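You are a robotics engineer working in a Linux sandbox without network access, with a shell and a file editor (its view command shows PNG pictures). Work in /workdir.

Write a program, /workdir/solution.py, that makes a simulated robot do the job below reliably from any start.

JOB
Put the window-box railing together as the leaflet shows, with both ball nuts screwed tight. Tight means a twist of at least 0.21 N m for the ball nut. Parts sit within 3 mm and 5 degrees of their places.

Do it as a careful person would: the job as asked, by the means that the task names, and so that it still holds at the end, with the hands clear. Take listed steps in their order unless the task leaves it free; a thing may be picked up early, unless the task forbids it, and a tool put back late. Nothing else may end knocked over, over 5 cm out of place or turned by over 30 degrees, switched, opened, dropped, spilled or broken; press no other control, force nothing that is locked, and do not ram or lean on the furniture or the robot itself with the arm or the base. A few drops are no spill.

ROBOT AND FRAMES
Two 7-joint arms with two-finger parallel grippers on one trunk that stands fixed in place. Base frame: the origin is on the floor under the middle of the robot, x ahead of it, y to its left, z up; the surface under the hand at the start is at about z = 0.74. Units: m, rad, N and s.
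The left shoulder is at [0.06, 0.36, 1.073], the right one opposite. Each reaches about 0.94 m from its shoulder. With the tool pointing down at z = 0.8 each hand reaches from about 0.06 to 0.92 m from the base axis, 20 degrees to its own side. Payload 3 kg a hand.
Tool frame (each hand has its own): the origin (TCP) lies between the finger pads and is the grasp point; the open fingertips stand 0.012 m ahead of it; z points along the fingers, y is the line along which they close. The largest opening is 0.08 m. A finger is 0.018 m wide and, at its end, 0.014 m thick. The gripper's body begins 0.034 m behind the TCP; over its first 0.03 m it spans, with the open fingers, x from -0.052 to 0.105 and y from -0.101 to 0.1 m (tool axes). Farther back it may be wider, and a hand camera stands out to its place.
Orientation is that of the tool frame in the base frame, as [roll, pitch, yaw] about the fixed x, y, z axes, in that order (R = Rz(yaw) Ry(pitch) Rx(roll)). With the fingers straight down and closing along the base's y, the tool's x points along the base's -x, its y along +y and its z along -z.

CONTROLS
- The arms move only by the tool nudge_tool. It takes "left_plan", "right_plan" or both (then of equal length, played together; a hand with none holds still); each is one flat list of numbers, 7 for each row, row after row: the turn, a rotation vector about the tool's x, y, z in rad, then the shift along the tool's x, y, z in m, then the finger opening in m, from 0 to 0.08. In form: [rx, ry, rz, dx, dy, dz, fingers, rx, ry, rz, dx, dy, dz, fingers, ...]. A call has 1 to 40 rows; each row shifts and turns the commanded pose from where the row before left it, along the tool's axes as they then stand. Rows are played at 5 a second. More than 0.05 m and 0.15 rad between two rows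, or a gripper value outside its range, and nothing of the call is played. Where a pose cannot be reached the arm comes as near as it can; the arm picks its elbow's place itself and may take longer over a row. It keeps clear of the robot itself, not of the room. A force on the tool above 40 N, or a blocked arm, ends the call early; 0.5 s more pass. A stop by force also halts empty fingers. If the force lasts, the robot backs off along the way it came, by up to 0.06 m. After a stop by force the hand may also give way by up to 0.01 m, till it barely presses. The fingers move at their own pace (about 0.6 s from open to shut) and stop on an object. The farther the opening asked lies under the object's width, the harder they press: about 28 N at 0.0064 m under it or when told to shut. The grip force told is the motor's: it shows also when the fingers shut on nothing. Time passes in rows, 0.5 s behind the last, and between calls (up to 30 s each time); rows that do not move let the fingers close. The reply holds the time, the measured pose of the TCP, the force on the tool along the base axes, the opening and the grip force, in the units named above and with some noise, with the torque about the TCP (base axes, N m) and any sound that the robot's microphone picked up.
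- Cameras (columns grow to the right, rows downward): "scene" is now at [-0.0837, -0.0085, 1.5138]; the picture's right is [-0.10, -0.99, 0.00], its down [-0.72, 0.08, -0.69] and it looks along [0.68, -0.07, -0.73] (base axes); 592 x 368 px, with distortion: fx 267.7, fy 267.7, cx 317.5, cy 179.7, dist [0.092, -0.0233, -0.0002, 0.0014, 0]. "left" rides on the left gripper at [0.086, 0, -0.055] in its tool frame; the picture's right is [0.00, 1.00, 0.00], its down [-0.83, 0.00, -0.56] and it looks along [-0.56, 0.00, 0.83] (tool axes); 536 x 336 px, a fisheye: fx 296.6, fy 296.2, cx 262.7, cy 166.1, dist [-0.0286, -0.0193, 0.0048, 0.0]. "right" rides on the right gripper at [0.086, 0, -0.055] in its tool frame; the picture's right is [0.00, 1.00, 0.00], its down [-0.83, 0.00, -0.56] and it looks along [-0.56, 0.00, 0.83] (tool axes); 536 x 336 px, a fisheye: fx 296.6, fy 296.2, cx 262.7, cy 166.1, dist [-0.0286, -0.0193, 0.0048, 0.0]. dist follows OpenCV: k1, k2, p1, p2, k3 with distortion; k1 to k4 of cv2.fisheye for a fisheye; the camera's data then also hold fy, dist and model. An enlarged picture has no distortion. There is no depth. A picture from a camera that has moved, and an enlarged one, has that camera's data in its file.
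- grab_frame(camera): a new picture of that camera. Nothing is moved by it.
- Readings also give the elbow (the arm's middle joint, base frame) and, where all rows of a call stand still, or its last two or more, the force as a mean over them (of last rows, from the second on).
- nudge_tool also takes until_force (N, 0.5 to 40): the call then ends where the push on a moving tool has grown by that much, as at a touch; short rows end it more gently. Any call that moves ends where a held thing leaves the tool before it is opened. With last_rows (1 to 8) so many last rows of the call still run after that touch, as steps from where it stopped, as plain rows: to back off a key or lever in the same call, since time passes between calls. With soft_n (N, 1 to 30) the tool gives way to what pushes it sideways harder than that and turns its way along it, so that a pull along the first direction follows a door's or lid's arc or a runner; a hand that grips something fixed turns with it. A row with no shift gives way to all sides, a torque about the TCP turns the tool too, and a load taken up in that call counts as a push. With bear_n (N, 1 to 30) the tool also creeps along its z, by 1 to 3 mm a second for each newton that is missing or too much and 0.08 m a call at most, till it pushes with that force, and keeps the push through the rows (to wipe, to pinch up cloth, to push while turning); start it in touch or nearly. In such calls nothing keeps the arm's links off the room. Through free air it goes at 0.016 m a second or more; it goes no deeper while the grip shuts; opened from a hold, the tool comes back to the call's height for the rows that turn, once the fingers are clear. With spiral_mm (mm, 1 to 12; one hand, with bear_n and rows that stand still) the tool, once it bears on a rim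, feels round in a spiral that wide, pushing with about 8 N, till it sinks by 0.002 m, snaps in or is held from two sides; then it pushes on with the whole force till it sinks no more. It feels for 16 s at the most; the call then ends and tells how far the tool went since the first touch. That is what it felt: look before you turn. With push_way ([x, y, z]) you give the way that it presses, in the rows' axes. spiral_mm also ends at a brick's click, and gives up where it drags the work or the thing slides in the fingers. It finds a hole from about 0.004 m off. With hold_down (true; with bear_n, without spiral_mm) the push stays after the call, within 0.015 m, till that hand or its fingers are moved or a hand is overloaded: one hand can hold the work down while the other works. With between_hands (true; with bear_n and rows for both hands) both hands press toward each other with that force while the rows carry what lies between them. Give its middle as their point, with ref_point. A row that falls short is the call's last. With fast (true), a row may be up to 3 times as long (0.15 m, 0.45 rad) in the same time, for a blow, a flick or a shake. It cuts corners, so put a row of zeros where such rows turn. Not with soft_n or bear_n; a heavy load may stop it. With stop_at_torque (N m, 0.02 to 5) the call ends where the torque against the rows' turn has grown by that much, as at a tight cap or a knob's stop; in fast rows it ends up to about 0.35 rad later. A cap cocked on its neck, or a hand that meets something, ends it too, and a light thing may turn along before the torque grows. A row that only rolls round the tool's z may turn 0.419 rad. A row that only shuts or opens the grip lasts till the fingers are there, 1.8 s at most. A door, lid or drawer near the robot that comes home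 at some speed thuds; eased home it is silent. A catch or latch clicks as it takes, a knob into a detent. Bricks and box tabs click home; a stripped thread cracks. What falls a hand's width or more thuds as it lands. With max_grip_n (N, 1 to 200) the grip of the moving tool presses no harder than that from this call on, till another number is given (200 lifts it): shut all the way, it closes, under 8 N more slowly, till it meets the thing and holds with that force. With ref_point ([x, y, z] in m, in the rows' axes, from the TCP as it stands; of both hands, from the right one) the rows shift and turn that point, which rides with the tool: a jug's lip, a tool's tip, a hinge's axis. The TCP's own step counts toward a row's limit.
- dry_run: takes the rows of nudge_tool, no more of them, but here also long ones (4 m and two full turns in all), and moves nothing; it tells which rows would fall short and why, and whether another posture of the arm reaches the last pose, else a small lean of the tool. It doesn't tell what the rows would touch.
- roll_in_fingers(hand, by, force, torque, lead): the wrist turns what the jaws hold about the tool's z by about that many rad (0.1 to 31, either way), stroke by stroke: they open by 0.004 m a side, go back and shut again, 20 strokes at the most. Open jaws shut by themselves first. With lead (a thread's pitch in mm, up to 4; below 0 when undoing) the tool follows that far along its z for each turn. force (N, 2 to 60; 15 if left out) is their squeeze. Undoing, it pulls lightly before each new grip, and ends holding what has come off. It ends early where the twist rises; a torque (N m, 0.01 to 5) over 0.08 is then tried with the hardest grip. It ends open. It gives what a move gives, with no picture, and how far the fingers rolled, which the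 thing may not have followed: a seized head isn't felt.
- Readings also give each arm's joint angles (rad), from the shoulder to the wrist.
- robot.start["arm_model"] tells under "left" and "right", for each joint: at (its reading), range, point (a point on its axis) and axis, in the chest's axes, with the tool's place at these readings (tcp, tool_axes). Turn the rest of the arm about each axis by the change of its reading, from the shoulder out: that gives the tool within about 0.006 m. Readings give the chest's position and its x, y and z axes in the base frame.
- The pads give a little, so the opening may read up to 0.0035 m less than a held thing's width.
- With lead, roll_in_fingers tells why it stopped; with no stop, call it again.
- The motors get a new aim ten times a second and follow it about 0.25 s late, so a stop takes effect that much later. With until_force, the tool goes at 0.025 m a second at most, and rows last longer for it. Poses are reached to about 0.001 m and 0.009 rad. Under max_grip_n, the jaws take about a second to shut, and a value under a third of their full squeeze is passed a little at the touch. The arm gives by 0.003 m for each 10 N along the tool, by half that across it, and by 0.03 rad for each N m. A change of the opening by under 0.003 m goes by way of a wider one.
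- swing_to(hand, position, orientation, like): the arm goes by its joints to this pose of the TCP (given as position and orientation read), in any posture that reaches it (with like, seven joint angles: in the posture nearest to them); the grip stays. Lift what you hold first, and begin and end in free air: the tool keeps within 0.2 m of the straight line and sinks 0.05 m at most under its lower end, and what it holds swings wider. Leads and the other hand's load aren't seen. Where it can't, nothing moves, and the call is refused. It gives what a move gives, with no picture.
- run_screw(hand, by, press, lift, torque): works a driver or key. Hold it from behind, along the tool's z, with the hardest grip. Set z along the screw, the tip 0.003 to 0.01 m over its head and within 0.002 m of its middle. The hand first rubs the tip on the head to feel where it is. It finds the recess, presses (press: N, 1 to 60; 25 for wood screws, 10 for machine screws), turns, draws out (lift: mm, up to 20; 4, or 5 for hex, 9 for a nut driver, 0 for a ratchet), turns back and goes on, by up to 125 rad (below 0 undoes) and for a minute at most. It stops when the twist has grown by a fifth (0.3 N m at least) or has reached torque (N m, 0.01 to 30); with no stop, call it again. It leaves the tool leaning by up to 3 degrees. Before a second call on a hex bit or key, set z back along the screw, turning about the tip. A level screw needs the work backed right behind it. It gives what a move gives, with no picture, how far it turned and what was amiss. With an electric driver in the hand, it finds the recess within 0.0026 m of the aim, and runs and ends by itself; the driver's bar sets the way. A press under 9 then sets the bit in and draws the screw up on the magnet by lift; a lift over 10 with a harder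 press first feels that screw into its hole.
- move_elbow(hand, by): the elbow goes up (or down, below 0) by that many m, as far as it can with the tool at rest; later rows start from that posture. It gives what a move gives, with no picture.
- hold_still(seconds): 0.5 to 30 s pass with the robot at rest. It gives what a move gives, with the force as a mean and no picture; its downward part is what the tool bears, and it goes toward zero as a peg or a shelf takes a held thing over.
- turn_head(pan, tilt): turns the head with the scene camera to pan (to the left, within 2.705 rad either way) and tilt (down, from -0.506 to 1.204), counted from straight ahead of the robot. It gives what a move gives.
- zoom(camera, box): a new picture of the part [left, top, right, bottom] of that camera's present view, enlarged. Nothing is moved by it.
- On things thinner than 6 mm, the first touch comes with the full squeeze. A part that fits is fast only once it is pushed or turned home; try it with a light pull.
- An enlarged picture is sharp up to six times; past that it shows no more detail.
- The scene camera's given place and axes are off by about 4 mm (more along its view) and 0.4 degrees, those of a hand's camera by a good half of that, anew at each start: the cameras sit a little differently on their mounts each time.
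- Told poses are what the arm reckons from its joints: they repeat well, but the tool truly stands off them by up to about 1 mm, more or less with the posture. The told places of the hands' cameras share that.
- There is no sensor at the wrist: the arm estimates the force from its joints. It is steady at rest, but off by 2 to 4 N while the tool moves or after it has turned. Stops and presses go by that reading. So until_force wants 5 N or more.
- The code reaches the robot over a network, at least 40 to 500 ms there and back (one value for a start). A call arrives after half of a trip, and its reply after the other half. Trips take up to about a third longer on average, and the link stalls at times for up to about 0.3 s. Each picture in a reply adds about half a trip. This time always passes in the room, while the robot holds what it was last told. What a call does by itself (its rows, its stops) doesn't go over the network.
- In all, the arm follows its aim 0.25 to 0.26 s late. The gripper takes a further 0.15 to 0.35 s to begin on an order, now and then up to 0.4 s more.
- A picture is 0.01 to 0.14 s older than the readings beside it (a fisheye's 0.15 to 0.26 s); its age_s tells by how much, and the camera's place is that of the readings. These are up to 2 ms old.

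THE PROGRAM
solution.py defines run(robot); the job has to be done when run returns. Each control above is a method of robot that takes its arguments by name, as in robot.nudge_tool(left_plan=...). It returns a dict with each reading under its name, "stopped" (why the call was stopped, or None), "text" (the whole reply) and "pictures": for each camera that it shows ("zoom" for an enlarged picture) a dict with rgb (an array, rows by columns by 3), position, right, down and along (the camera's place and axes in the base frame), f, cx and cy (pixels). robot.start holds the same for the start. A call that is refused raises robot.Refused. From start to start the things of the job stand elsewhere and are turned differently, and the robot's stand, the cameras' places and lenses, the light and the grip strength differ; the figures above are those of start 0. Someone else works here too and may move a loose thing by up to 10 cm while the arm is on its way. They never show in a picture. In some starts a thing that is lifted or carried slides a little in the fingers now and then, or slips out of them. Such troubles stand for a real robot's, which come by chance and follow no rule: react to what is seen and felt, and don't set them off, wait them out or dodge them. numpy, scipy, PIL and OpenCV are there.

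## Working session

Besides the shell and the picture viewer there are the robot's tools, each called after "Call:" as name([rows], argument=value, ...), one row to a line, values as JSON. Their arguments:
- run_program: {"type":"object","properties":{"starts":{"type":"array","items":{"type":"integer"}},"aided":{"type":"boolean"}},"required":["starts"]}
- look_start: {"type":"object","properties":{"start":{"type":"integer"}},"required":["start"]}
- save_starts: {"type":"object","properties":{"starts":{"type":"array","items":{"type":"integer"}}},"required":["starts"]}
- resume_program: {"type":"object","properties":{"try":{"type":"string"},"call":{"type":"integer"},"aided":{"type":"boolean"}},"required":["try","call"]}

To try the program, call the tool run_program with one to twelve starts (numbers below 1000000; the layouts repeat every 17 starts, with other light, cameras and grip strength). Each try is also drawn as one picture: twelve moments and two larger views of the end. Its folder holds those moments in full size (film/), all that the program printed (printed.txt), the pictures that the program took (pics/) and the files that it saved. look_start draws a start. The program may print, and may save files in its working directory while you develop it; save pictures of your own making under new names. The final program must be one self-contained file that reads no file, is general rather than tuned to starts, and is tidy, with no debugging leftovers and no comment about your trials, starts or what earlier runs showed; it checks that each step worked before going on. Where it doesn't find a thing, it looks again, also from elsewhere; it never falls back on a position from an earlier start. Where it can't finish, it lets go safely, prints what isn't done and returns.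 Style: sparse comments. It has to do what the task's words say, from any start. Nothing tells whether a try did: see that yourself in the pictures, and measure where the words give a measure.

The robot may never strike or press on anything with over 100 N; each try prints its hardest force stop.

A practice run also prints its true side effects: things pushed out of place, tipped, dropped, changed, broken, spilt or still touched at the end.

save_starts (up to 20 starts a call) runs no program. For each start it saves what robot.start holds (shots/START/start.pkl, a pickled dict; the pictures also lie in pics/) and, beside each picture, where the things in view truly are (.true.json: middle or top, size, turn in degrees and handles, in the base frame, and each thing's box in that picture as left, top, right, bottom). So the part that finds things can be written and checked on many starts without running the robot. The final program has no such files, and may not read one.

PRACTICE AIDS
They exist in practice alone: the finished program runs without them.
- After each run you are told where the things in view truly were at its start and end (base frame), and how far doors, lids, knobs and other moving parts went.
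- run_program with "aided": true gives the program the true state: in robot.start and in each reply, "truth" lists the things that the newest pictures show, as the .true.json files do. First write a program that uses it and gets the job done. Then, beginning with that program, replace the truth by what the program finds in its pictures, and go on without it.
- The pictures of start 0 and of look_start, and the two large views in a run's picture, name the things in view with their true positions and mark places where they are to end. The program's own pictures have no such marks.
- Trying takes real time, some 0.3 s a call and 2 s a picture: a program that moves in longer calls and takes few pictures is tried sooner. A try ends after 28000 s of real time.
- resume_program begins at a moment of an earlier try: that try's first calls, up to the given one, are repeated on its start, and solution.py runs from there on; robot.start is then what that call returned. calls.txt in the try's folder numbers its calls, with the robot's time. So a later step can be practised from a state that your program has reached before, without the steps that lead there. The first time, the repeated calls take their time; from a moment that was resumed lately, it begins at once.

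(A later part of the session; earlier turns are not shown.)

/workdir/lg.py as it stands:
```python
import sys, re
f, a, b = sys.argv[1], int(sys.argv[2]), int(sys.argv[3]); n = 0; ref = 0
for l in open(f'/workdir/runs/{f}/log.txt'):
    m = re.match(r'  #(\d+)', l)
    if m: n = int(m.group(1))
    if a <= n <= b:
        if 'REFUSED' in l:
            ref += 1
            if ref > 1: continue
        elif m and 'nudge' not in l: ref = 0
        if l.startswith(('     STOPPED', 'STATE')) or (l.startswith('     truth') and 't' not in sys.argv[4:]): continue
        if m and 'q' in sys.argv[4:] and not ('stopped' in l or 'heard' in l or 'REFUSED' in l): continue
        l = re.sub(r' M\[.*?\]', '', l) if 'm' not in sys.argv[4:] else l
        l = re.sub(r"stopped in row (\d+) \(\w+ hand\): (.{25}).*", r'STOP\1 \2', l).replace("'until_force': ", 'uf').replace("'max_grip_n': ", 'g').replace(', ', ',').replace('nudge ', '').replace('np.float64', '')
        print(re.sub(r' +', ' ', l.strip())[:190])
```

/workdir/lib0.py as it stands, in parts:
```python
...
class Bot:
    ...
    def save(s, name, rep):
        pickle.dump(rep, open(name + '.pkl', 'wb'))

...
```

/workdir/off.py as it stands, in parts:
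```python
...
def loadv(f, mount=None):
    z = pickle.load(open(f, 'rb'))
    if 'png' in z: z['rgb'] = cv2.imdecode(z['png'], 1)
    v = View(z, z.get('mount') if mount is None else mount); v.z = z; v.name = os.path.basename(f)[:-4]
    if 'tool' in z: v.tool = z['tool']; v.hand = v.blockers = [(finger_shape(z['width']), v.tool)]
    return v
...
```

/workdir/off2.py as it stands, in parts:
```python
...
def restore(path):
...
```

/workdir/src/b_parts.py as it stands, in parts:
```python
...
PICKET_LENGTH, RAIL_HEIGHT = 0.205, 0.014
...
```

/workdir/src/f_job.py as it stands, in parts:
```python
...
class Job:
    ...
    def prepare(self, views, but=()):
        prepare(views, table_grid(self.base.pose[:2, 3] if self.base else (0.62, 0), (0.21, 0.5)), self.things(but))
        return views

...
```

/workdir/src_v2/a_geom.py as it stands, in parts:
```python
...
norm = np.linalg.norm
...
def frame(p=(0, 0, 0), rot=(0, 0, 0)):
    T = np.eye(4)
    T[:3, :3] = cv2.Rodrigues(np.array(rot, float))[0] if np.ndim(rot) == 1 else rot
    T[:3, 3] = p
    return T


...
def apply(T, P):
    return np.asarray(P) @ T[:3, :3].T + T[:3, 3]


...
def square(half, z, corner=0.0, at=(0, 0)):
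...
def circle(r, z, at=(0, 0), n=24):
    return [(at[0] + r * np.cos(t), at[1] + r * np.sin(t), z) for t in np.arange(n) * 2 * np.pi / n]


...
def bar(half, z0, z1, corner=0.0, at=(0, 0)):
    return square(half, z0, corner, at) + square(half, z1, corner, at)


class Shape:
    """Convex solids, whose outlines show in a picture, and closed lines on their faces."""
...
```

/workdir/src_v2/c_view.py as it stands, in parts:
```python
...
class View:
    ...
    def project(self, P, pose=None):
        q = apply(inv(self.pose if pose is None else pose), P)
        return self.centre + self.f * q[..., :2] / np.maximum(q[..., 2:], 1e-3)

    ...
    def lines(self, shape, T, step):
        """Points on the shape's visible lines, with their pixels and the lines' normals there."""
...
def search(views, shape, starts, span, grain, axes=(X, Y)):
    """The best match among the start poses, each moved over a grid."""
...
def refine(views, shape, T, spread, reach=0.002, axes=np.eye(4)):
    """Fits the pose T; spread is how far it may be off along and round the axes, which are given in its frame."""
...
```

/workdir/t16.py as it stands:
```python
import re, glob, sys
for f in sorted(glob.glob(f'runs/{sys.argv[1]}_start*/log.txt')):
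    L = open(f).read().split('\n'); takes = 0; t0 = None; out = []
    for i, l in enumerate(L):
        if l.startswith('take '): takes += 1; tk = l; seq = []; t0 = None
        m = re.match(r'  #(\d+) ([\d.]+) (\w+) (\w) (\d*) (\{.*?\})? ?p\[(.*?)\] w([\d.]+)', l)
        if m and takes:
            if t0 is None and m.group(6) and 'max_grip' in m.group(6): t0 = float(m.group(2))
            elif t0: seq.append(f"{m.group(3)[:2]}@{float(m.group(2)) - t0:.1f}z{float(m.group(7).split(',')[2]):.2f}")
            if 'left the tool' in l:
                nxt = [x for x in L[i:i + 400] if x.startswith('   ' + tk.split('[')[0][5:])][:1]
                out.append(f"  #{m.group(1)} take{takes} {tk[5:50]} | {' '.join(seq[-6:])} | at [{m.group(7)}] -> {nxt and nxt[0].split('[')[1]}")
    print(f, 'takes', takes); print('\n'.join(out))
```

```bash
cd /workdir && cat src/c_view.py; ls runs | tail -20; ls runs/022_start4/*.state runs/022_start9/*.state | tr '\n' ' '
```

```text
# ---------------------------------------------------------------- pictures

class View:
    """An undistorted picture. told is the camera's reported pose, mount the correction to it."""

    def __init__(self, pic, mount=None):
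        axes = Rotation.from_matrix(np.array([pic['right'], pic['down'], pic['along']]).T).as_matrix()
        self.told = frame(pic['position'], axes)
        self.pose = self.told if mount is None else self.told @ mount
        self.f, self.centre = pic['f'], np.array([pic['cx'], pic['cy']]) - 0.5
        self.rgb, self.hand, self.blockers, self.fields = pic['rgb'], [], [], {}
        r, g, b = np.log(cv2.GaussianBlur(self.rgb.astype(np.float32), (0, 0), 0.7) + 12).transpose(2, 0, 1)
        self.features = np.dstack([(r + g + b) / 3, 1.5 * (r - b), 1.5 * (g - (r + b) / 2)])

    def project(self, P, pose=None):
        q = apply(inv(self.pose if pose is None else pose), P)
        return self.centre + self.f * q[..., :2] / np.maximum(q[..., 2:], 1e-3)

    def inside(self, uv, margin=3):
        return ((uv > margin) & (uv < np.array(self.rgb.shape[1::-1]) - 1 - margin)).all(-1)

    def shows(self, thing):
        """The share of the thing that lies in the picture and behind nothing known."""
        P = apply(thing.pose, thing.shape.dots[::len(thing.shape.dots) // 60])
        seen = self.inside(self.project(P))
        for other, pose in self.blockers:
            seen &= ~other.hides(apply(inv(pose), self.pose[:3, 3]), apply(inv(pose), P))
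        return seen.mean()

    def on_plane(self, uv, z):
        d = np.c_[(np.atleast_2d(uv) - self.centre) / self.f, np.ones(len(np.atleast_2d(uv)))] @ self.pose[:3, :3].T
        return self.pose[:3, 3] + d * (z - self.pose[2, 3]) / d[:, 2:]

    def lines(self, shape, T, step):
        """Points on the shape's visible lines, with their pixels and the lines' normals there."""
        eye = self.pose[:3, 3]
        edge, t, P = shape.outline(apply(inv(T), eye), step)
        uv = self.project(apply(T, P))
        keep = self.inside(uv)
        for other, pose in self.blockers:
            keep &= ~other.hides(apply(inv(pose), eye), apply(inv(pose) @ T, P))
        a, b = shape.corners[shape.ends[edge].T]
        way = (b - a) / norm(b - a, axis=1, keepdims=True)
        d = self.project(apply(T, P + 1e-4 * way)) - uv
        length = norm(d, axis=1)
        keep &= length > 0.3 * np.median(length) if len(P) else keep
        self.picked = edge[keep], t[keep]
        return P[keep], uv[keep], (d[:, ::-1] * (1, -1) / (length[:, None] + 1e-9))[keep]

    def scale(self, P):
        """Pixels per metre at the points."""
        return self.f / max(np.mean(apply(inv(self.pose), P)[..., 2]), 0.02)

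    def edges_near(self, uv, normal, reach):
        """Offset and strength of the best edge across each line point."""
        reach = int(np.ceil(reach)) + 2
        s = np.arange(-reach, reach + 1)
        profile = 0
        for t in (-3, -1.5, 0, 1.5, 3):
            at = (uv[:, None] + s[None, :, None] * normal[:, None] + t * (normal[:, ::-1] * (1, -1))[:, None])
            profile = profile + cv2.remap(self.features, at.astype(np.float32), None, cv2.INTER_LINEAR,
                                          borderMode=cv2.BORDER_REPLICATE) / 5
        slope = norm(profile[:, 2:] - profile[:, :-2], axis=2) / 2
        left, mid, right = slope[:, :-2], slope[:, 1:-1], slope[:, 2:]
        peak = (mid >= left) & (mid > right)
        k = np.argmax(peak * np.sqrt(mid) * np.exp(-0.5 * (s[2:-2] / reach) ** 2), axis=1)
        rows = np.arange(len(k))
        left, mid, right, peak = left[rows, k], mid[rows, k], right[rows, k], peak[rows, k]
        return s[2:-2][k] + peak * (right - left) / (2 * np.maximum(2 * mid - left - right, 1e-6)), mid * peak

    def match(self, shape, T, offsets, grain):
        """How well the shape's lines lie on edges with its pose T moved by each offset; grain is their spacing."""
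        P, _, normal = self.lines(shape, T, max(1.5 * grain, shape.size / 40))
        if len(P) < 8:
            return np.zeros(len(offsets))
        k = min(1.0, 0.8 ** round(np.log(1.3 / (grain * self.scale(apply(T, P)))) / np.log(0.8)))
        if k not in self.fields:
            small = cv2.resize(self.features, None, fx=k, fy=k, interpolation=cv2.INTER_AREA)
            gx, gy = (cv2.Sobel(cv2.GaussianBlur(small, (0, 0), 0.6), -1, i, 1 - i, scale=1 / 8) for i in (1, 0))
            xx, yy, xy = (gx * gx).sum(2), (gy * gy).sum(2), (gx * gy).sum(2)
            self.fields[k] = np.dstack([xx - yy, 2 * xy]) / np.sqrt((xx + yy) * (xx + yy + 0.08 ** 2) + 1e-12)[..., None]
        uv = self.project(apply(T, P) + offsets[:, None])
        seen = cv2.remap(self.fields[k], ((uv + 0.5) * k - 0.5).astype(np.float32), None, cv2.INTER_LINEAR)
        twice = np.c_[normal[:, 0] ** 2 - normal[:, 1] ** 2, 2 * normal[:, 0] * normal[:, 1]]
        return (seen * twice).sum(2).mean(1)

    def silhouette(self, things, grow=0):
        mask = np.zeros(self.rgb.shape[:2], np.uint8)
        for shape, T in things:
            for solid in shape.solids:
                if apply(inv(self.pose) @ T, solid)[:, 2].min() > 0.02:
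                    cv2.fillConvexPoly(mask, cv2.convexHull(self.project(apply(T, solid)).round().astype(np.int32)), 1)
        return cv2.dilate(mask, np.ones((2 * grow + 1,) * 2, np.uint8)) > 0

    def colours(self, table_points):
        """How much each pixel looks like each material, judged against the table's colour."""
        uv = self.project(table_points)
        u, v = uv[self.inside(uv)].astype(int).T
        free = ~self.silhouette(self.hand)[v, u]
        table = np.median(self.features[v[free], u[free]] if free.sum() > 20 else self.features.reshape(-1, 3), axis=0)
        light, red, green = (self.features - table).transpose(2, 0, 1)

        def over(value, soft):
            return np.clip(0.5 + value / soft, 0, 1)

        return {'iron': over(-red - 0.22, 0.15) * over(-light - 0.3, 0.25),
                'brass': over(red - 0.4, 0.3) * over(green - 0.13, 0.1),
                'wood': over(red - 0.22, 0.2) * over(0.13 - green, 0.1),
                'zinc': over(-red - 0.25, 0.15) * over(light + 0.7, 0.25),
                'table': over(0.3 - abs(light), 0.1) * over(0.2 - np.hypot(red, green), 0.08),
                'paper': over(light - 0.12, 0.15) * over(-red - 0.08, 0.1) * over(red + 0.42, 0.1)}


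def search(views, shape, starts, span, grain, axes=(X, Y)):
    """The best match among the start poses, each moved over a grid."""
    steps = np.arange(-round(span / grain), round(span / grain) + 1) * grain
    offsets = np.array(list(itertools.product(steps, repeat=len(axes)))) @ np.array(axes)
    scores = np.array([np.mean([v.match(shape, T, offsets, grain) for v in views], axis=0) for T in starts])
    i, j = np.unravel_index(np.argmax(scores), scores.shape)
    return shifted(starts[i], offsets[j])


def fit(views, shape, pose_of, spread, reach=0.002):
    """Adjusts x, from zero, till the lines of the shape at pose_of(x, view) lie on the pictures' edges.

    Gives x and the share of the lines that the pictures bear out."""
    spread = np.array(spread, float)
    x, support = np.zeros(len(spread)), 0.0
    for reach in np.geomspace(reach, 0.0005, 4):
        found = []
        for view in views:
            T = pose_of(x, view)
            P, uv, normal = view.lines(shape, T, min(shape.size / 50, 0.002))
            if len(P) >= 8:
                pixels = max(reach * view.scale(apply(T, P)), 2)
                offset, strength = view.edges_near(uv, normal, pixels)
                found.append((view, P, uv + offset[:, None] * normal, normal, pixels / 3, strength))
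        if not found:
            return x, 0.0
        strength = np.concatenate([f[5] for f in found])

        def misses(x):
            return np.concatenate([((v.project(apply(pose_of(x, v), P)) - uv) * n).sum(1) / s
                                   for v, P, uv, n, s, _ in found])

        J = np.array([misses(x + d) - misses(x) for d in np.diag(spread * 1e-2)]).T / 1e-2
        for _ in range(5):
            r = misses(x)
            w = 0.5 * strength ** 2 / (strength ** 2 + 0.02 ** 2) / (1 + r ** 2) ** 2
            x -= spread * np.linalg.solve(J.T @ (w[:, None] * J) + np.eye(len(x)), J.T @ (w * r) + x / spread)
        support = np.mean((np.abs(misses(x)) < 1.5) & (strength > 0.012))
    return x, support


def refine(views, shape, T, spread, reach=0.002, axes=np.eye(4)):
    """Fits the pose T; spread is how far it may be off along and round the axes, which are given in its frame."""
    def pose_of(x, _=None):
        return T @ axes @ frame(x[:3], x[3:]) @ inv(axes)

    x, support = fit(views, shape, pose_of, np.maximum(spread, 1e-7), reach)
    return pose_of(x), support


def calibrate(views, base):
    """The camera's place on its mount and the base's pose, from pictures of the base taken from many sides."""
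    mount = np.eye(4)
    for reach in (0.008, 0.004, 0.002, 0.001):
        x, support = fit(views, SHAPES['base'],
                         lambda x, v: v.pose @ inv(v.pose @ frame(x[:3], x[3:6])) @ base @ frame((*x[6:8], 0), Z * x[8]),
                         [0.002] * 3 + [0.004] * 3 + [0.005, 0.005, 0.02], reach)
        mount, base = mount @ frame(x[:3], x[3:6]), base @ frame((*x[6:8], 0), Z * x[8])
        for view in views:
            view.pose = view.told @ mount
    return mount, base, support


# ---------------------------------------------------------------- finding things on the table

CELL, CORNER, CELLS = 0.002, np.array([0.2, -0.85]), (450, 850)
LOOKS = {'base': ('iron', (0.04, 0.1, 0.16)), 'rack': ('wood', (0.01, 0.035)), 'rail': ('iron', (0.012,)),
         'post collar': ('iron', (0.005, 0.012)), 'picket collar': ('iron', (0.005, 0.012)), 'picket': ('zinc', ()),
         'finial': ('brass', (0.005, 0.02, 0.04)), 'ball nut': ('brass', (0.02,))}


def table_grid(centre, half):
    return np.array([(centre[0] + x, centre[1] + y, TABLE) for x in np.arange(-half[0], half[0], 0.02)
                     for y in np.arange(-half[1], half[1], 0.02)])


def layer(views, material, z):
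    """The material's share in all pictures of each cell of the level plane at height z."""
    total, count = np.zeros(CELLS, np.float32), np.zeros(CELLS, np.float32)
    cells = np.array([[0, CELL, CORNER[0]], [CELL, 0, CORNER[1]], [0, 0, TABLE + z], [0, 0, 1]])
    for view in views:
        lens = np.array([[view.f, 0, view.centre[0]], [0, view.f, view.centre[1]], [0, 0, 1]])
        seen = np.dstack([view.materials[material] * view.free, view.free]).astype(np.float32)
        flat = cv2.warpPerspective(seen, lens @ inv(view.pose)[:3] @ cells, CELLS[::-1],
                                   flags=cv2.INTER_LINEAR | cv2.WARP_INVERSE_MAP)
        total, count = total + flat[..., 0], count + flat[..., 1]
    return total / np.maximum(count, 0.5)


def candidates(views, kind, rest, yaws, number, area):
    """Poses where the kind's cross sections are filled with its material and their surroundings are not."""
    shape, (material, heights) = SHAPES[kind], LOOKS[kind]
    if rest[2, 2] < 0.9:
        heights = [Thing(kind, rest).middle[2]]
    layers = [layer(views, material, z) * area for z in heights]
    half = int(np.abs(apply(rest, shape.corners)[:, :2]).max() * 1.3 / CELL) + 8
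    grid = np.mgrid[-half:half + 1, -half:half + 1].transpose(1, 2, 0) * CELL
    kernels = []
    for z in heights:
        inner = shape.holds(apply(inv(rest), np.dstack([grid, np.full(grid.shape[:2], z)])))
        far = cv2.distanceTransform((~inner).astype(np.uint8), cv2.DIST_L2, 3)
        ring = (far > 2) & (far < 7)
        kernels.append((inner / inner.sum() - 0.8 * ring / ring.sum()).astype(np.float32) / len(heights))
    turns = [cv2.getRotationMatrix2D((half, half), np.degrees(yaw), 1) for yaw in yaws]
    scores = [sum(cv2.filter2D(filled, -1, cv2.warpAffine(k, turn, k.shape)) for filled, k in zip(layers, kernels))
              for turn in turns]
    best, which, poses = np.max(scores, axis=0), np.argmax(scores, axis=0), []
    while len(poses) < number and best.max() > 0.2:
        i, j = np.unravel_index(np.argmax(best), CELLS)
        poses.append(upright(*(CORNER + CELL * np.array([i, j])), yaws[which[i, j]]) @ rest)
        cv2.circle(best, (int(j), int(i)), 12, 0, -1)
    return poses


def prepare(views, table_points, known):
    for view in views:
        view.materials = view.colours(table_points)
        view.blockers = view.hand + [(thing.shape, thing.pose) for thing in known]
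        view.free = ~(view.silhouette(view.hand, 8) | view.silhouette(view.blockers, 3))


def table_cells(bare, centre):
    """The cells within the table's edges: the stretch, ahead and across, that is mostly bare wood."""
    i, j = ((centre - CORNER) / CELL).astype(int)
    inside = np.zeros(CELLS, bool)
    rows = np.flatnonzero(bare[:i - 50, j - 250:j + 250].mean(1) < 0.25)
    front = rows[-1] + 1 if len(rows) else 0
    edges = np.flatnonzero(np.r_[True, bare[front + 5:front + 200, 1:-1].max(0) < 0.5, True]
                           | (bare[front + 5:front + 200].mean(0) < 0.6) & (abs(np.arange(CELLS[1]) - j) > 265))
    inside[front:, edges[edges < j].max():edges[edges > j].min()] = True
    return inside


def settle(views, thing, span, grain, turns):
    """The pose of a thing on the table, looked for within the span and among the turns, and its support."""
    found = Thing(thing.kind, search(views, thing.shape, [thing.spun(a) for a in turns], span, grain))
    level = inv(found.pose) @ frame(found.middle)
    return refine(views, thing.shape, found.pose, (0.005, 0.005, 0, 0, 0, 0.1), 1.5 * grain, level)


def settle_picket(views, picket):
    """The same for a fallen picket, which may rest on something with either end."""
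    level = upright(*picket.middle[:2], yaw_of(picket.pose))
    starts = [level @ frame(rot=Z * turn) @ resting('picket', np.pi / 2 + slope)
              for turn in np.arange(-0.06, 0.061, 0.02) for slope in (-0.5, -0.35, -0.22, -0.1, 0, 0.1, 0.22, 0.35, 0.5)]
    T = search(views, picket.shape, starts, 0.036, 0.003)
    T = search(views, picket.shape, [T], 0.04, 0.0015, [T[:3, 2]])
    return refine(views, picket.shape, T, (0.004, 0.004, 0.004, 0.04, 0.04, 0), 0.004, frame(Z * PICKET_LENGTH / 2))


def point_picket(views, ends, picket):
    """The pose of a fallen picket with its point at the end where the close pictures of both ends show it."""
    middle = frame(Z * PICKET_LENGTH / 2)
    fits = [refine(ends, picket.shape, picket.pose @ middle @ frame(rot=Y * turn) @ inv(middle),
                   (0.003, 0.002, 0.004, 0.02, 0.02, 0.05), 0.005, middle) for turn in (0, np.pi)]
    T, _ = max(fits, key=lambda found: found[1])
    return refine(views + ends, picket.shape, T, (0.002, 0.002, 0.002, 0.02, 0.02, 0), 0.002, middle)


def likeness(views, thing):
    """How much of the thing's outline is filled with its material, and how little of the margin round it."""
    inner, outer = [], []
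    for view in views:
        body = view.silhouette([(thing.shape, thing.pose)])
        gap = int(0.002 * view.scale(thing.middle)) + 2
        near, far = (view.silhouette([(thing.shape, thing.pose)], n * gap) for n in (1, 2))
        material = view.materials[LOOKS[thing.kind][0]]
        inner.append(material[body & view.free if (body & view.free).sum() > 0.2 * body.sum() else body])
        outer.append(material[far & ~near & view.free])
    inner, outer = np.concatenate(inner), np.concatenate(outer)
    return inner.sum() / max(len(inner), 1) - outer.sum() / max(len(outer), 1)


def identify(views, thing):
    """Tries each way that a small part may lie; gives the best score and the part lying so."""
    found = []
    for tilt in KIT[thing.kind].rests:
        other = Thing(thing.kind, upright(*thing.middle[:2]) @ resting(thing.kind, tilt))
        other.pose, support = settle(views, other, 0.012, 0.0015, np.arange(0, 6.28 if 0 < tilt < np.pi else 1.57, 0.13))
        found.append((support * min(1, likeness(views, other) / 0.4), other))
    return max(found, key=lambda f: f[0])


def turns_to_try(thing):
    if thing.shape.size > 0.1:
        return np.arange(-0.06, 0.061, 0.02)
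    return [0] if thing.kind == 'ball nut' and not thing.fallen else np.arange(-0.8, 0.79, 0.16)


def find(views, kind, number, area=True, tilt=0.0):
    """Things of the kind that the pictures may show at this tilt, each with a score up to 1."""
    large = SHAPES[kind].size > 0.1
    yaws = np.arange(-1.57, 1.57, 0.06) if large else np.arange(0, 6.28 if 0 < tilt < np.pi else 1.57, 0.2)
    found = []
    for T in candidates(views, kind, resting(kind, tilt), yaws, number, area):
        thing = Thing(kind, T)
        showing = [v for v in views if v.shows(thing) > (0.25 if large else 0.6)]
        if showing:
            if kind == 'picket':
                thing.pose, support = settle_picket(showing, thing)
            else:
                thing.pose, support = settle(showing, thing, *((0.021, 0.003) if large else (0.005, 0.001)), turns_to_try(thing))
            found.append((support * min(1, likeness(showing, thing) / 0.55), thing))
    return sorted(found, key=lambda f: -f[0])


def find_leaflet(view):
    paper = cv2.morphologyEx((view.materials['paper'] > 0.5).astype(np.uint8), cv2.MORPH_CLOSE, np.ones((7, 7)))
    best = None, 0
    for contour in cv2.findContours(cv2.morphologyEx(paper, cv2.MORPH_OPEN, np.ones((9, 9))), 0, 2)[0]:
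        ends = view.on_plane(cv2.approxPolyDP(cv2.convexHull(contour), 4, True)[:, 0], TABLE)
        for a, b in zip(ends, np.roll(ends, 1, axis=0)):
            if 0.2 < norm(a - b) < 0.5 and abs(a[0] - b[0]) < abs(a[1] - b[1]) and 0.4 < a[0] < 1.2:
                T = upright(*((a + b) / 2)[:2], wrap(np.arctan2(a[0] - b[0], b[1] - a[1]), np.pi))
                T = search([view], SHAPES['leaflet'], [T], 0.1, 0.008)
                found = settle([view], Thing('leaflet', T), 0.016, 0.004, (-0.06, -0.03, 0, 0.03, 0.06))
                best = max(best, found, key=lambda f: f[1])
    return best
019_start9
020_start0
020_start12
020_start15
020_start16
020_start4
020_start5
020_start8
020_start9
021_start16
022_start0
022_start12
022_start14
022_start15
022_start16
022_start4
022_start5
022_start9
023_start16
024_start16
runs/022_start4/s0064.state runs/022_start4/s0089.state runs/022_start4/s0105.state runs/022_start4/s0133.state runs/022_start4/s0149.state runs/022_start4/s0165.state runs/022_start4/s0186.state runs/022_start4/s0208.state runs/022_start4/s0226.state runs/022_start4/s0232.state runs/022_start4/s0254.state runs/022_start4/s0280.state runs/022_start4/s0288.state runs/022_start4/s0293.state runs/022_start4/s0301.state runs/022_start9/s0064.state runs/022_start9/s0086.state runs/022_start9/s0103.state runs/022_start9/s0127.state runs/022_start9/s0144.state runs/022_start9/s0160.state runs/022_start9/s0176.state runs/022_start9/s0190.state runs/022_start9/s0206.state runs/022_start9/s0226.state runs/022_start9/s0248.state runs/022_start9/s0268.state runs/022_start9/s0284.state runs/022_start9/s0307.state runs/022_start9/s0328.state runs/022_start9/s0350.state runs/022_start9/s0386.state runs/022_start9/s0411.state runs/022_start9/s0435.state runs/022_start9/s0464.state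 runs/022_start9/s0491.state runs/022_start9/s0512.state runs/022_start9/s0534.state runs/022_start9/s0552.state runs/022_start9/s0576.state runs/022_start9/s0588.state runs/022_start9/s0609.state runs/022_start9/s0701.state runs/022_start9/s0727.state runs/022_start9/s0747.state runs/022_start9/s0761.state runs/022_start9/s0783.state runs/022_start9/s0805.state runs/022_start9/s0824.state runs/022_start9/s0844.state runs/022_start9/s0859.state runs/022_start9/s0877.state runs/022_start9/s0893.state runs/022_start9/s0913.state runs/022_start9/s0931.state runs/022_start9/s0948.state runs/022_start9/s0965.state 
```

```bash
cd /workdir && python3 lg.py 022_start4 254 310 | cut -c1-220 | head -80; cat exp8.py | head -30
```

```text
#255 438.2 swing l p[0.502,0.3677,1.0258] w0.0229 F[1.0,-0.1,-0.9] q[-0.0,2.5,-0.0,0.9,-1.1]
fit v043_aim aim picket d[0.2,-0.3,-0.0,-9.7,-6.6,-0.3] s 1.00 like 0.75
#258 440.8 l 2 p[0.4991,0.3682,0.986] w0.0319 F[0.6,-0.4,0.4] q[-0.1,2.5,-0.0,0.8,-1.1]
#259 443.5 l 3 {uf8} p[0.4995,0.3677,0.936] w0.0319 F[0.4,1.1,-0.2] q[-0.1,2.6,0.0,0.7,-1.1]
#260 445.1 l 2 {g200} p[0.4996,0.3678,0.9362] w0.0119 F[1.1,1.3,-0.1] q[-0.1,2.6,-0.0,0.7,-1.1]
#261 446.6 l 4 p[0.4995,0.368,0.9855] w0.0119 F[0.4,0.8,-2.7] q[-0.1,2.5,-0.0,0.8,-1.1]
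insert
#262 448.6 l 5 p[0.5002,0.3678,1.1805] w0.0119 F[0.9,1.1,-2.8] q[-0.0,2.2,-0.0,1.3,-1.1]
#263 451.5 swing l p[0.6396,0.2122,1.1799] w0.0 F[-1.4,-0.1,0.0] q[0.1,1.6,-0.0,1.4,0.3] ['heard: thud','stopped (left hand): the held thing left the tool; the commanded pose is now the meas
#264 453.2 l 2 {g200} p[0.6396,0.2123,1.1798] w0.0502 F[-1.2,0.1,0.1] q[0.1,1.6,-0.0,1.4,0.3]
seated picket 0.112
fit v044_seated seated picket d[0.1,-0.3,-0.1,1.1,1.6,3.4] s 0.24 like -0.28
#267 456.6 swing l p[0.5225,0.1822,1.0597] w0.0502 F[-0.8,1.0,0.1] q[0.0,2.3,-0.1,0.9,0.7]
fit v045_seated seated picket d[0.0,-0.1,0.4,1.8,0.9,-4.7] s 0.10 like -0.01
#270 459.9 swing l p[0.5225,0.242,1.059] w0.0502 F[0.1,-0.5,0.6] q[-0.0,2.4,0.0,0.9,0.0]
fit v046_seated seated picket d[-0.1,-0.2,0.0,1.5,-1.0,2.0] s 0.08 like -0.06
-> None
look_round
#273 463.3 swing l p[0.5955,0.2114,1.0702] w0.0502 F[-0.2,-1.1,-0.3] q[-0.0,1.8,0.1,1.5,0.2]
#276 470.1 swing l p[0.5946,0.3118,1.0695] w0.0502 F[-1.1,-1.0,0.0] q[-0.1,1.8,0.0,1.5,0.1]
inspect picket [0.7146 0.2174 0.7749] yaw 70 tilt 108
fit v049_inspect point_picket picket d[-0.6,-0.5,-0.6,-3.7,-2.2,-74.9] s 0.81 like 0.53
fit v049_inspect point_picket picket d[0.6,-0.1,-1.9,3.5,-2.0,78.3] s 0.84 like 0.52
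-> 0.78 picket [0.7162 0.2163 0.7751] yaw -109 tilt 73 [-0.9 0.33 0.29]
missing {}
picket [0.7162 0.2163 0.7751] yaw -109 tilt 73
advance picket 0.112
TROUBLE no picket can be reached
recover
look_round
#281 479.9 swing l p[0.6722,0.2167,1.0704] w0.0502 F[-0.9,0.6,0.6] q[-0.0,1.4,0.1,1.6,0.2]
#284 486.9 swing l p[0.6717,0.3159,1.0695] w0.0502 F[0.6,0.7,-0.2] q[-0.0,1.5,0.0,1.6,0.1]
inspect picket [0.7153 0.2174 0.7754] yaw 70 tilt 108
fit v053_inspect point_picket picket d[-0.7,-0.2,0.5,0.1,-5.5,-114.3] s 0.82 like 0.42
fit v053_inspect point_picket picket d[0.9,-1.2,0.5,-13.8,-6.9,107.6] s 0.77 like 0.43
-> 0.79 picket [0.7155 0.2165 0.7746] yaw 71 tilt 108 [ 0.89 -0.33 -0.31]
missing {}
picket [0.7155 0.2165 0.7746] yaw 71 tilt 108
advance picket 0.112
TROUBLE no picket can be reached
recover
look_round
#289 496.2 swing l p[0.6709,0.2176,1.0702] w0.0502 F[-1.0,-0.7,-0.6] q[0.0,1.4,0.0,1.6,0.2]
inspect picket [0.7147 0.2172 0.7771] yaw 70 tilt 109
fit v056_inspect point_picket picket d[-0.8,-0.4,0.6,-7.7,-3.3,-78.0] s 0.96 like 0.67
fit v056_inspect point_picket picket d[0.8,-0.6,2.0,12.5,-4.1,79.0] s 0.91 like 0.66
-> 0.76 picket [0.7148 0.2163 0.7767] yaw 71 tilt 109 [ 0.89 -0.33 -0.32]
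missing {}
picket [0.7148 0.2163 0.7767] yaw 71 tilt 109
advance picket 0.112
TROUBLE no picket can be reached
recover
look_round
#294 503.9 swing l p[0.6711,0.2165,1.07] w0.0502 F[-0.5,0.6,-0.5] q[0.0,1.4,0.0,1.6,0.2]
#297 509.9 swing l p[0.6703,0.3169,1.07] w0.0502 F[0.7,0.5,-0.4] q[-0.0,1.5,0.0,1.6,0.1]
inspect picket [0.7155 0.2173 0.7747] yaw 70 tilt 108
fit v060_inspect point_picket picket d[-0.6,-0.0,0.4,-1.1,-5.4,-113.8] s 0.87 like 0.42
fit v060_inspect point_picket picket d[0.9,-1.2,0.5,-11.8,-6.4,107.7] s 0.74 like 0.42
-> 0.8 picket [0.7155 0.2165 0.7742] yaw 71 tilt 108 [ 0.89 -0.33 -0.31]
missing {}
picket [0.7155 0.2165 0.7742] yaw 71 tilt 108
advance picket 0.112
TROUBLE no picket can be reached
Traceback (most recent call last):
File "solution.py",line 1597,in g
try: r = f(self,*a,**k)
~^^^^^^^^^^^^^^^
File "solution.py",line 1476,in advance
raise Trouble(f'no {kind} can be reached',near=parts[0].middle)
<run_path>.Trouble: no picket can be reached

During handling of the above exception,another exception occurred:

Traceback (most recent call last):
File "solution.py",line 1640,in run
try: _run(_Robot(robot))
~~~~^^^^^^^^^^^^^^^
File "solution.py",line 1526,in run
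stage()
~~~~~^^

def _tw(arm, n=8):
    rs = [arm.call('hold_still', seconds=0.5) for _ in range(n)]
    return np.array([r[arm.name + '_wrist_torque'][2] for r in rs])
def _assemble(self):
    arm = self.arms[0]; arm.call('hold_still', seconds=0.5); arm.opening = 0.044; T = arm.pose
    for k in range(4):
        arm.set_fingers(0, max_grip_n=200)
        arm.play([[0, 0, 0.1, 0, 0, 0, 0]] * 3)
        b = _tw(arm)
        arm.set_fingers(0.044)
        c = _tw(arm)
        LOG('HELD', b, c, round(b.mean() - c.mean(), 3))
        arm.home_in(T)
    for shut in (0, 0.044):
      for tq in (0.1, 0.15, 0.2, 0.25, 0.3, 0.35, 0.2, 0.25, 0.3):
        arm.set_fingers(shut, max_grip_n=200)
        r = arm.play([[0, 0, 0.05, 0, 0, 0, shut]] * 10, stop_at_torque=tq)
        LOG('STOPAT', shut, tq, bool(r['stopped']), _p(inv(T) @ arm.pose), r[arm.name + '_wrist_torque'])
        arm.set_fingers(0.044)
        arm.home_in(T)
    for tq in (0.2, 0.25, 0.28, 0.31):
        r = arm.call('roll_in_fingers', hand=arm.name, by=2.5, force=60, torque=tq, lead=0.01)
        LOG('ROLL', tq, r['stopped'], _p(inv(T) @ arm.pose))
        arm.opening = 0.044
        arm.home_in(T)
Job.assemble = _assemble
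Job.finish = lambda self: None
```

```bash
cd /workdir && ls runs/022_start4/ | grep -E 'v04[7-9]|v05|v06' | tr '\n' ' '; grep -n "truth" runs/022_start4/log.txt | tail -5; cat off.py off2.py mz.py; cat runs/022_start4/printed.txt | tail -5
```

```text
v047_survey_view.jpg v047_survey_view.pkl v048_survey_view.jpg v048_survey_view.pkl v049_inspect.jpg v049_inspect.pkl v050_inspect.jpg v050_inspect.pkl v051_survey_view.jpg v051_survey_view.pkl v052_survey_view.jpg v052_survey_view.pkl v053_inspect.jpg v053_inspect.pkl v054_inspect.jpg v054_inspect.pkl v055_survey_view.jpg v055_survey_view.pkl v056_inspect.jpg v056_inspect.pkl v057_inspect.jpg v057_inspect.pkl v058_survey_view.jpg v058_survey_view.pkl v059_survey_view.jpg v059_survey_view.pkl v060_inspect.jpg v060_inspect.pkl v061_inspect.jpg v061_inspect.pkl 371:     truth []
384:     truth []
385:     truth []
399:     truth []
400:     truth []
import pickle, glob, json, sys, time, os
from PIL import Image
for _f in sorted(glob.glob('/workdir/src/*.py')): exec(compile(open(_f).read(), _f, 'exec'))
class Fake:
    def __init__(s, n): s.start = pickle.load(open(f'/workdir/shots/{n % 17}/start.pkl', 'rb'))
def loadv(f, mount=None):
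    z = pickle.load(open(f, 'rb'))
    if 'png' in z: z['rgb'] = cv2.imdecode(z['png'], 1)
    v = View(z, z.get('mount') if mount is None else mount); v.z = z; v.name = os.path.basename(f)[:-4]
    if 'tool' in z: v.tool = z['tool']; v.hand = v.blockers = [(finger_shape(z['width']), v.tool)]
    return v
def draw(views, items, out, cols=3, size=536, gam=0.7):
    ims = []
    for k, v in enumerate(views):
        im = (255 * (v.rgb / 255.) ** gam).astype(np.uint8)
        for shape, T in (items(k) if callable(items) else items):
            P, uv, n = v.lines(shape, T, 4 * max(1, 536 / size) / v.scale(apply(T, shape.corners)))
            for u in uv: cv2.circle(im, tuple((u * 16).astype(int)), 8, (255, 0, 0), -1, cv2.LINE_AA, 4)
        c = np.zeros((size, size, 3), np.uint8); s = size / max(im.shape[:2]); im = cv2.resize(im, None, fx=s, fy=s, interpolation=cv2.INTER_AREA); c[:im.shape[0], :im.shape[1]] = im[:size, :size]
        cv2.putText(c, getattr(v, 'name', ''), (4, 14), 0, 0.45, (255, 255, 0), 1); ims.append(c)
    while len(ims) % cols: ims.append(ims[0] * 0)
    Image.fromarray(np.vstack([np.hstack(ims[i:i + cols]) for i in range(0, len(ims), cols)])).save(out)
def truth(n):
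    T = {}
    for c in ('scene', 'left', 'right'):
        for t in json.load(open(f'/workdir/shots/{n % 17}/pics/000_{c}.true.json'))['things']: T[(t['name'], tuple(t['centre']))] = t
    return list(T.values())
from off import *
import zlib
np.set_printoptions(suppress=True, linewidth=200)
def restore(path):
    st = pickle.loads(zlib.decompress(open(path, 'rb').read())); job = Job.__new__(Job); job.robot = None; job.arms = []; job.__dict__.update(st['rest'])
    for d in st['arms']:
        a = Arm.__new__(Arm); a.__dict__.update(d); a.robot = None; a.held = None; job.arms.append(a)
    th = lambda t: t and Thing(*t)
    job.base, job.rack, job.leaflet = th(st['base']), th(st['rack']), th(st['leaflet']); job.loose = [th(t) for t in st['loose']]
    job.fitted = {k: th(t) for k, t in st['fitted'].items()}; job.bare = st['bare'] * 1.0
    return job
import sys, pickle, numpy as np, cv2, glob
from PIL import Image
def mont(files, out, cols=3, size=536, gam=0.7):
    ims=[]
    for f in files:
        im = pickle.load(open(f,'rb'))['rgb'] if f.endswith('pkl') else np.array(Image.open(f).convert('RGB'))
        im=(255*(im/255.)**gam).astype(np.uint8)
        s=size/max(im.shape[:2])
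        if abs(s-1)>1e-3: im=cv2.resize(im,None,fx=s,fy=s,interpolation=cv2.INTER_AREA if s<1 else cv2.INTER_CUBIC)
        ims.append((f,im))
    H=max(i.shape[0] for f,i in ims); out_=[]
    for f,im in ims:
        c=np.zeros((H,size,3),np.uint8); c[:im.shape[0],:im.shape[1]]=im[:H,:size]
        cv2.putText(c,f.split('/')[-1][:-4],(4,14),0,0.5,(255,255,0),1); out_.append(c)
    while len(out_)%cols: out_.append(out_[0]*0)
    Image.fromarray(np.vstack([np.hstack(out_[i:i+cols]) for i in range(0,len(out_),cols)])).save(out)
if __name__=='__main__':
    mont(sys.argv[4:], sys.argv[1], int(sys.argv[2]), int(sys.argv[3]))
-1]: raise SystemError('repeats')
                                                                            ^^^^^^^^^^^^^^^^^^^^^^^^^^^^
SystemError: repeats

#229:a picket is not where it was; #280:no picket can be reached; #288:no picket can be reached; #293:no picket can be reached; #301:no picket can be reached; calls 301 pictures 61 sim 509.9 real 547 cpu 76
```

```bash
cd /workdir && r=runs/022_start4; python3 mz.py /tmp/m.png 3 480 $r/v055_survey_view.jpg $r/v056_inspect.jpg $r/v057_inspect.jpg $r/v048_survey_view.jpg $r/v049_inspect.jpg $r/v050_inspect.jpg; ls $r | grep -v '^v0\|^s0'
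```

```text
calls.txt
film
film.png
log.txt
pics
printed.txt
solution.py
```

View /tmp/m.png

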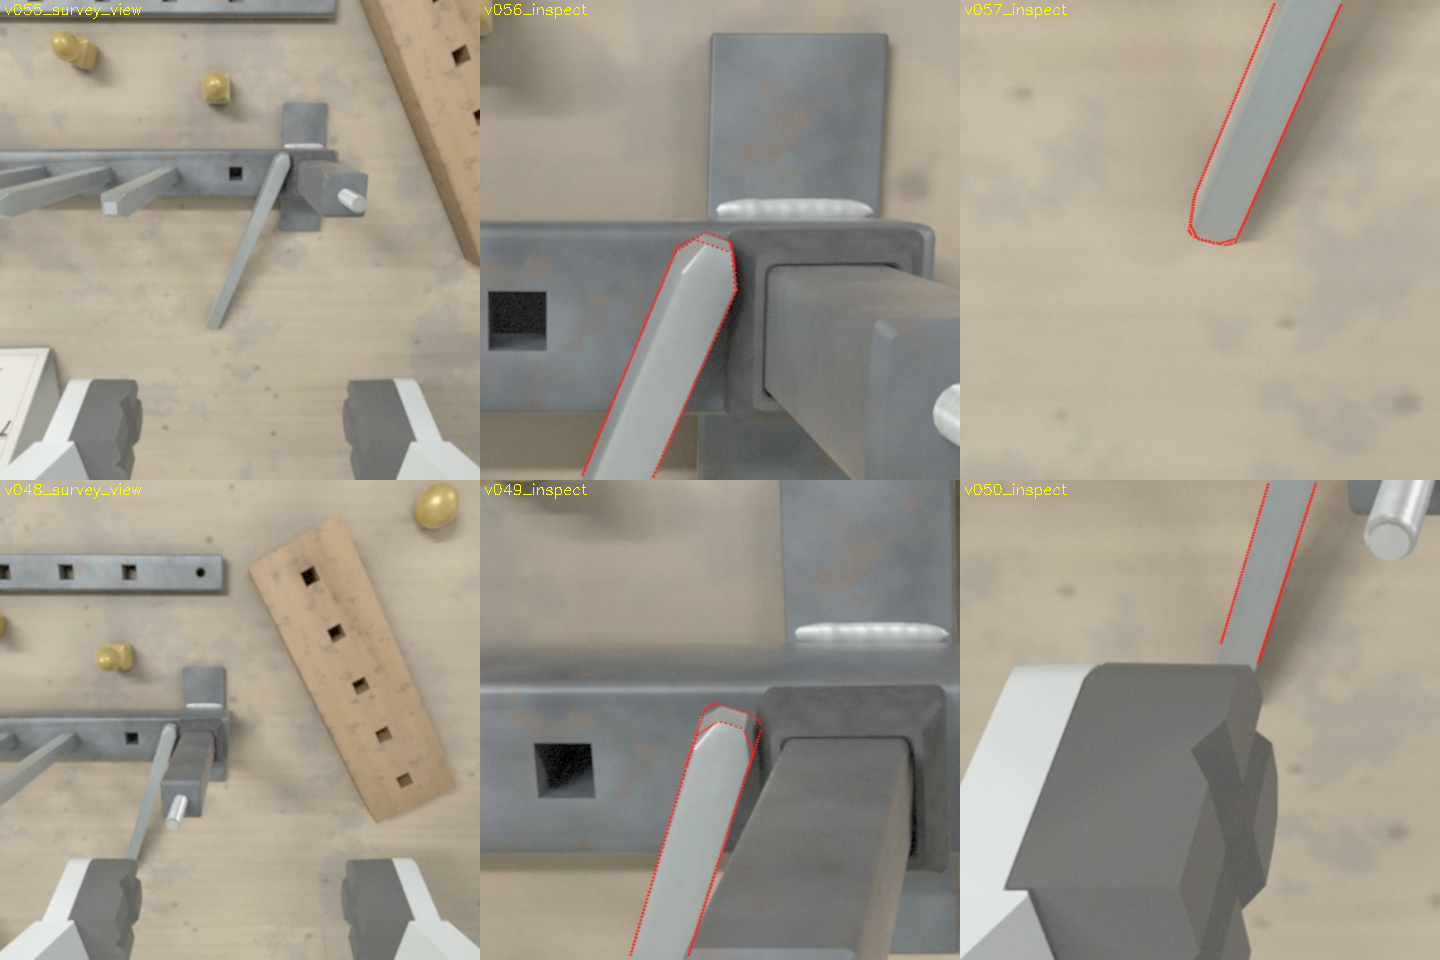

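```bash
cd /workdir && python3 t16.py 022 | cut -c1-200; python3 t16.py 020 | cut -c1-200;  python3 t16.py 019 | cut -c1-200
```

```text
runs/022_start0/log.txt takes 27

runs/022_start12/log.txt takes 17
  #318 take14 picket collar [ 0.4866 -0.0643  0.7484] yaw 1 | nu@1.3z0.77 nu@3.5z0.98 | at [0.4821, -0.0644, 0.9751] -> []
runs/022_start14/log.txt takes 16

runs/022_start15/log.txt takes 15

runs/022_start16/log.txt takes 30
  #526 take20 ball nut [ 0.4312 -0.294   0.7586] yaw 1 tilt | nu@0.8z0.78 nu@2.0z0.85 | at [0.4289, -0.2946, 0.846] ->  0.4257 -0.288   0.7586] yaw 14 tilt 0
  #603 take21 ball nut [ 0.4257 -0.288   0.7586] yaw 14 til | nu@1.0z0.78 nu@2.6z1.00 sw@4.6z1.02 | at [0.5469, -0.1584, 1.0165] ->  0.5396 -0.0567  0.7586] yaw 28 tilt 0
runs/022_start4/log.txt takes 11
  #263 take11 picket [0.5002 0.3677 0.8485] yaw 29 tilt 1 l | nu@1.5z0.99 nu@3.5z1.18 sw@6.4z1.18 | at [0.6396, 0.2122, 1.1799] -> 0.7162 0.2163 0.7751] yaw -109 tilt 73
runs/022_start5/log.txt takes 29
  #375 take15 picket collar [ 0.4946 -0.04    0.7484] yaw 5 | nu@1.0z0.77 nu@2.1z0.82 | at [0.4937, -0.0392, 0.8241] ->  0.4944 -0.041   0.7484] yaw 60 tilt 0
runs/022_start9/log.txt takes 38
  #155 take5 finial [ 0.7484 -0.2471  0.7677] yaw -3 tilt  | nu@1.0z0.78 nu@2.6z1.00 sw@3.8z1.00 | at [0.7389, -0.2212, 0.9993] ->  0.689  -0.1082  0.751 ] yaw -20 tilt 90
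  #169 take6 picket collar [0.7414 0.0385 0.7484] yaw 34 t | nu@1.9z0.77 | at [0.7424, 0.0392, 0.7695] -> 0.741  0.0371 0.7484] yaw 34 tilt 0
  #281 take12 picket [0.6662 0.3164 0.8485] yaw -8 tilt 0 l | nu@1.4z0.99 nu@3.2z1.18 sw@5.4z1.18 nu@6.8z1.00 nu@10.0z0.98 | at [0.6396, 0.0557, 0.9792] ->  0.6151 -0.4312  0.753 ] yaw -28 tilt 90
  #360 take16 picket collar [ 0.5828 -0.4009  0.7484] yaw - | nu@1.0z0.77 nu@3.2z1.00 | at [0.5808, -0.3995, 1.0007] ->  0.6151 -0.4312  0.753 ] yaw -28 tilt 90
  #736 take29 ball nut [ 0.5381 -0.4944  0.7578] yaw -45 ti | nu@1.0z0.78 nu@2.6z1.00 sw@5.5z1.01 | at [0.6898, 0.0846, 1.0121] ->  0.7336 -0.2122  0.7586] yaw 36 tilt 0
  #792 take32 finial [0.4452 0.1301 0.7678] yaw 0 tilt 0 le | nu@1.0z0.78 nu@2.7z1.00 sw@5.6z1.01 | at [0.631, -0.0986, 1.0103] ->  0.5838 -0.0162  0.7677] yaw 52 tilt 0
  #854 take35 finial [ 0.6483 -0.2955  0.7677] yaw -6 tilt  | nu@1.0z0.78 nu@3.2z1.04 | at [0.6477, -0.2966, 1.0403] ->  0.6478 -0.294   0.7678] yaw 84 tilt 0
runs/020_start0/log.txt takes 33

runs/020_start12/log.txt takes 31

runs/020_start15/log.txt takes 28

runs/020_start16/log.txt takes 27
  #206 take5 post collar [ 0.6861 -0.2612  0.7493] yaw -11 | nu@0.9z0.77 nu@3.2z1.00 | at [0.6851, -0.2621, 1.0009] ->  0.6738 -0.2758  0.7493] yaw -6 tilt 0
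  #344 take9 post collar [ 0.6746 -0.2749  0.7536] yaw 174 | nu@0.9z0.78 nu@2.1z0.84 | at [0.6755, -0.2783, 0.8394] ->  0.6748 -0.2759  0.7493] yaw -5 tilt 0
  #378 take10 post collar [ 0.6748 -0.2759  0.7493] yaw -5  | nu@0.9z0.77 nu@2.9z0.97 | at [0.6743, -0.2767, 0.9666] ->  0.6792 -0.2764  0.7493] yaw 9 tilt 0
runs/020_start4/log.txt takes 33

runs/020_start5/log.txt takes 12

runs/020_start8/log.txt takes 33

runs/020_start9/log.txt takes 33
  #105 take2 post collar [ 0.5783 -0.2628  0.7493] yaw 68  | nu@0.9z0.77 nu@2.7z1.00 sw@4.9z1.00 nu@6.6z0.79 nu@7.4z0.79 nu@10.1z0.75 | at [0.4447, 0.2353, 0.7528] -> []
runs/019_start0/log.txt takes 4

runs/019_start1/log.txt takes 4

runs/019_start10/log.txt takes 4

runs/019_start11/log.txt takes 4

runs/019_start12/log.txt takes 4
  #92 take2 finial right at [ 0.534 -0.274  0.74 ] cost 0 |  | at [0.5262, -0.2809, 0.9605] -> []
runs/019_start13/log.txt takes 4

runs/019_start14/log.txt takes 4

runs/019_start5/log.txt takes 4
  #93 take3 ball nut right at [ 0.816 -0.329  0.74 ] cost |  | at [0.4905, -0.1985, 0.8874] -> []
runs/019_start6/log.txt takes 4

runs/019_start7/log.txt takes 4

runs/019_start8/log.txt takes 4
  #73 take2 finial right at [ 0.445 -0.233  0.74 ] cost 0 |  | at [0.6143, 0.2324, 0.9859] -> []
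runs/019_start9/log.txt takes 4
```

```bash
cd /workdir && cat > t19.py <<'EOF'
from off2 import *
r = 'runs/022_start4/'
job = restore(r + 's0280.state')
L = PICKET_LENGTH
TIP = Shape([bar(0.006, -0.016, -0.007, 0.0003) + square(0.0027, 0, 0.0002)])
FOOT = Shape([bar(0.006, -0.016, -0.003, 0.0003) + square(0.0045, 0, 0.0003)])
for a, b in ((49, 50), (53, 54), (56, 57), (60, 61)):
    ends = job.prepare([loadv(r + f'v{k:03d}_inspect.pkl') for k in (a, b)], job.loose)
    p = [t for t in job.loose if t.kind == 'picket'][0]
    mid = frame(Z * L / 2)
    out = []
    t = time.time()
    for turn in (0, np.pi):
        E = p.pose @ mid @ frame(rot=Y * turn) @ mid
        row = []
        for sh in (TIP, FOOT):
            fits = []
            for roll in (0, 0.4, 0.8, 1.2):
                S = search(ends, sh, [E @ frame(rot=Z * roll)], 0.006, 0.0007, E[:3, [0, 2]].T)
                fits.append(refine(ends, sh, S, (0.001, 0.001, 0.001, 0.02, 0.02, 0.15), 0.001)[1])
            row.append(np.round(fits, 2))
        print(a, np.round(E[:3, 3], 3), 'tip', row[0], 'foot', row[1])
    print(time.time() - t)
EOF
python3 t19.py
```

```text
49 [0.624 0.25  0.805] tip [0.65 0.39 0.44 0.47] foot [0.73 0.47 0.54 0.51]
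49 [0.808 0.182 0.745] tip [0.   0.44 0.22 0.  ] foot [0.   0.44 0.25 0.  ]
0.2823452949523926
53 [0.624 0.25  0.805] tip [0.87 0.67 0.65 0.71] foot [0.85 0.66 0.63 0.72]
53 [0.808 0.182 0.745] tip [0.73 0.36 0.25 0.6 ] foot [0.64 0.43 0.29 0.37]
0.3280928134918213
56 [0.624 0.25  0.805] tip [0.56 0.51 0.45 0.55] foot [0.63 0.37 0.48 0.56]
56 [0.808 0.182 0.745] tip [0.61 0.41 0.24 0.34] foot [0.61 0.42 0.37 0.43]
0.3276681900024414
60 [0.624 0.25  0.805] tip [0.83 0.7  0.73 0.63] foot [0.84 0.57 0.7  0.64]
60 [0.808 0.182 0.745] tip [0.72 0.31 0.28 0.62] foot [0.64 0.42 0.25 0.41]
0.2979428768157959
```

```bash
cd /workdir && cat > t19.py <<'EOF'
from off2 import *
r = 'runs/022_start4/'
job = restore(r + 's0280.state')
L = PICKET_LENGTH
TIP = Shape([bar(0.006, -0.016, -0.007, 0.0003) + square(0.0027, 0, 0.0002)])
FOOT = Shape([bar(0.006, -0.016, -0.003, 0.0003) + square(0.0045, 0, 0.0003)])
ims = []
for a, b in ((53, 54), (56, 57)):
    ends = job.prepare([loadv(r + f'v{k:03d}_inspect.pkl') for k in (a, b)], job.loose)
    p = [t for t in job.loose if t.kind == 'picket'][0]
    mid = frame(Z * L / 2)
    for turn in (0, np.pi):
        E = p.pose @ mid @ frame(rot=Y * turn) @ mid
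        v = min(ends, key=lambda v: norm(v.project(E[:3, 3]) - np.array(v.rgb.shape[1::-1]) / 2))
        for sh in (None, TIP, FOOT):
            c = v.project(apply(E, -Z * 0.006)).astype(int); k = 3; h = 60
            im = cv2.resize(cv2.getRectSubPix(v.rgb, (2 * h, 2 * h), tuple(c + 0.5)), None, fx=k, fy=k, interpolation=cv2.INTER_CUBIC)
            if sh:
                fits = []
                for roll in (0, 0.4, 0.8, 1.2):
                    S = search([v], sh, [E @ frame(rot=Z * roll)], 0.006, 0.0007, E[:3, [0, 2]].T)
                    fits.append(refine([v], sh, S, (0.001, 0.001, 0.001, 0.02, 0.02, 0.15), 0.001))
                T, s = max(fits, key=lambda f: f[1])
                for u in v.lines(sh, T, 0.0005)[1]: cv2.circle(im, tuple((((u - c - 0.5) + h) * k * 16).astype(int).tolist()), 14, (255, 0, 0), -1, cv2.LINE_AA, 4)
                cv2.putText(im, f'{s:.2f}', (4, 14), 0, 0.5, (255, 255, 0), 1)
            ims.append(im)
Image.fromarray(np.vstack([np.hstack([ims[3 * j + i] for j in range(4)]) for i in range(3)])).save('/tmp/m.png')
EOF
python3 t19.py
```

```text
(no output)
```

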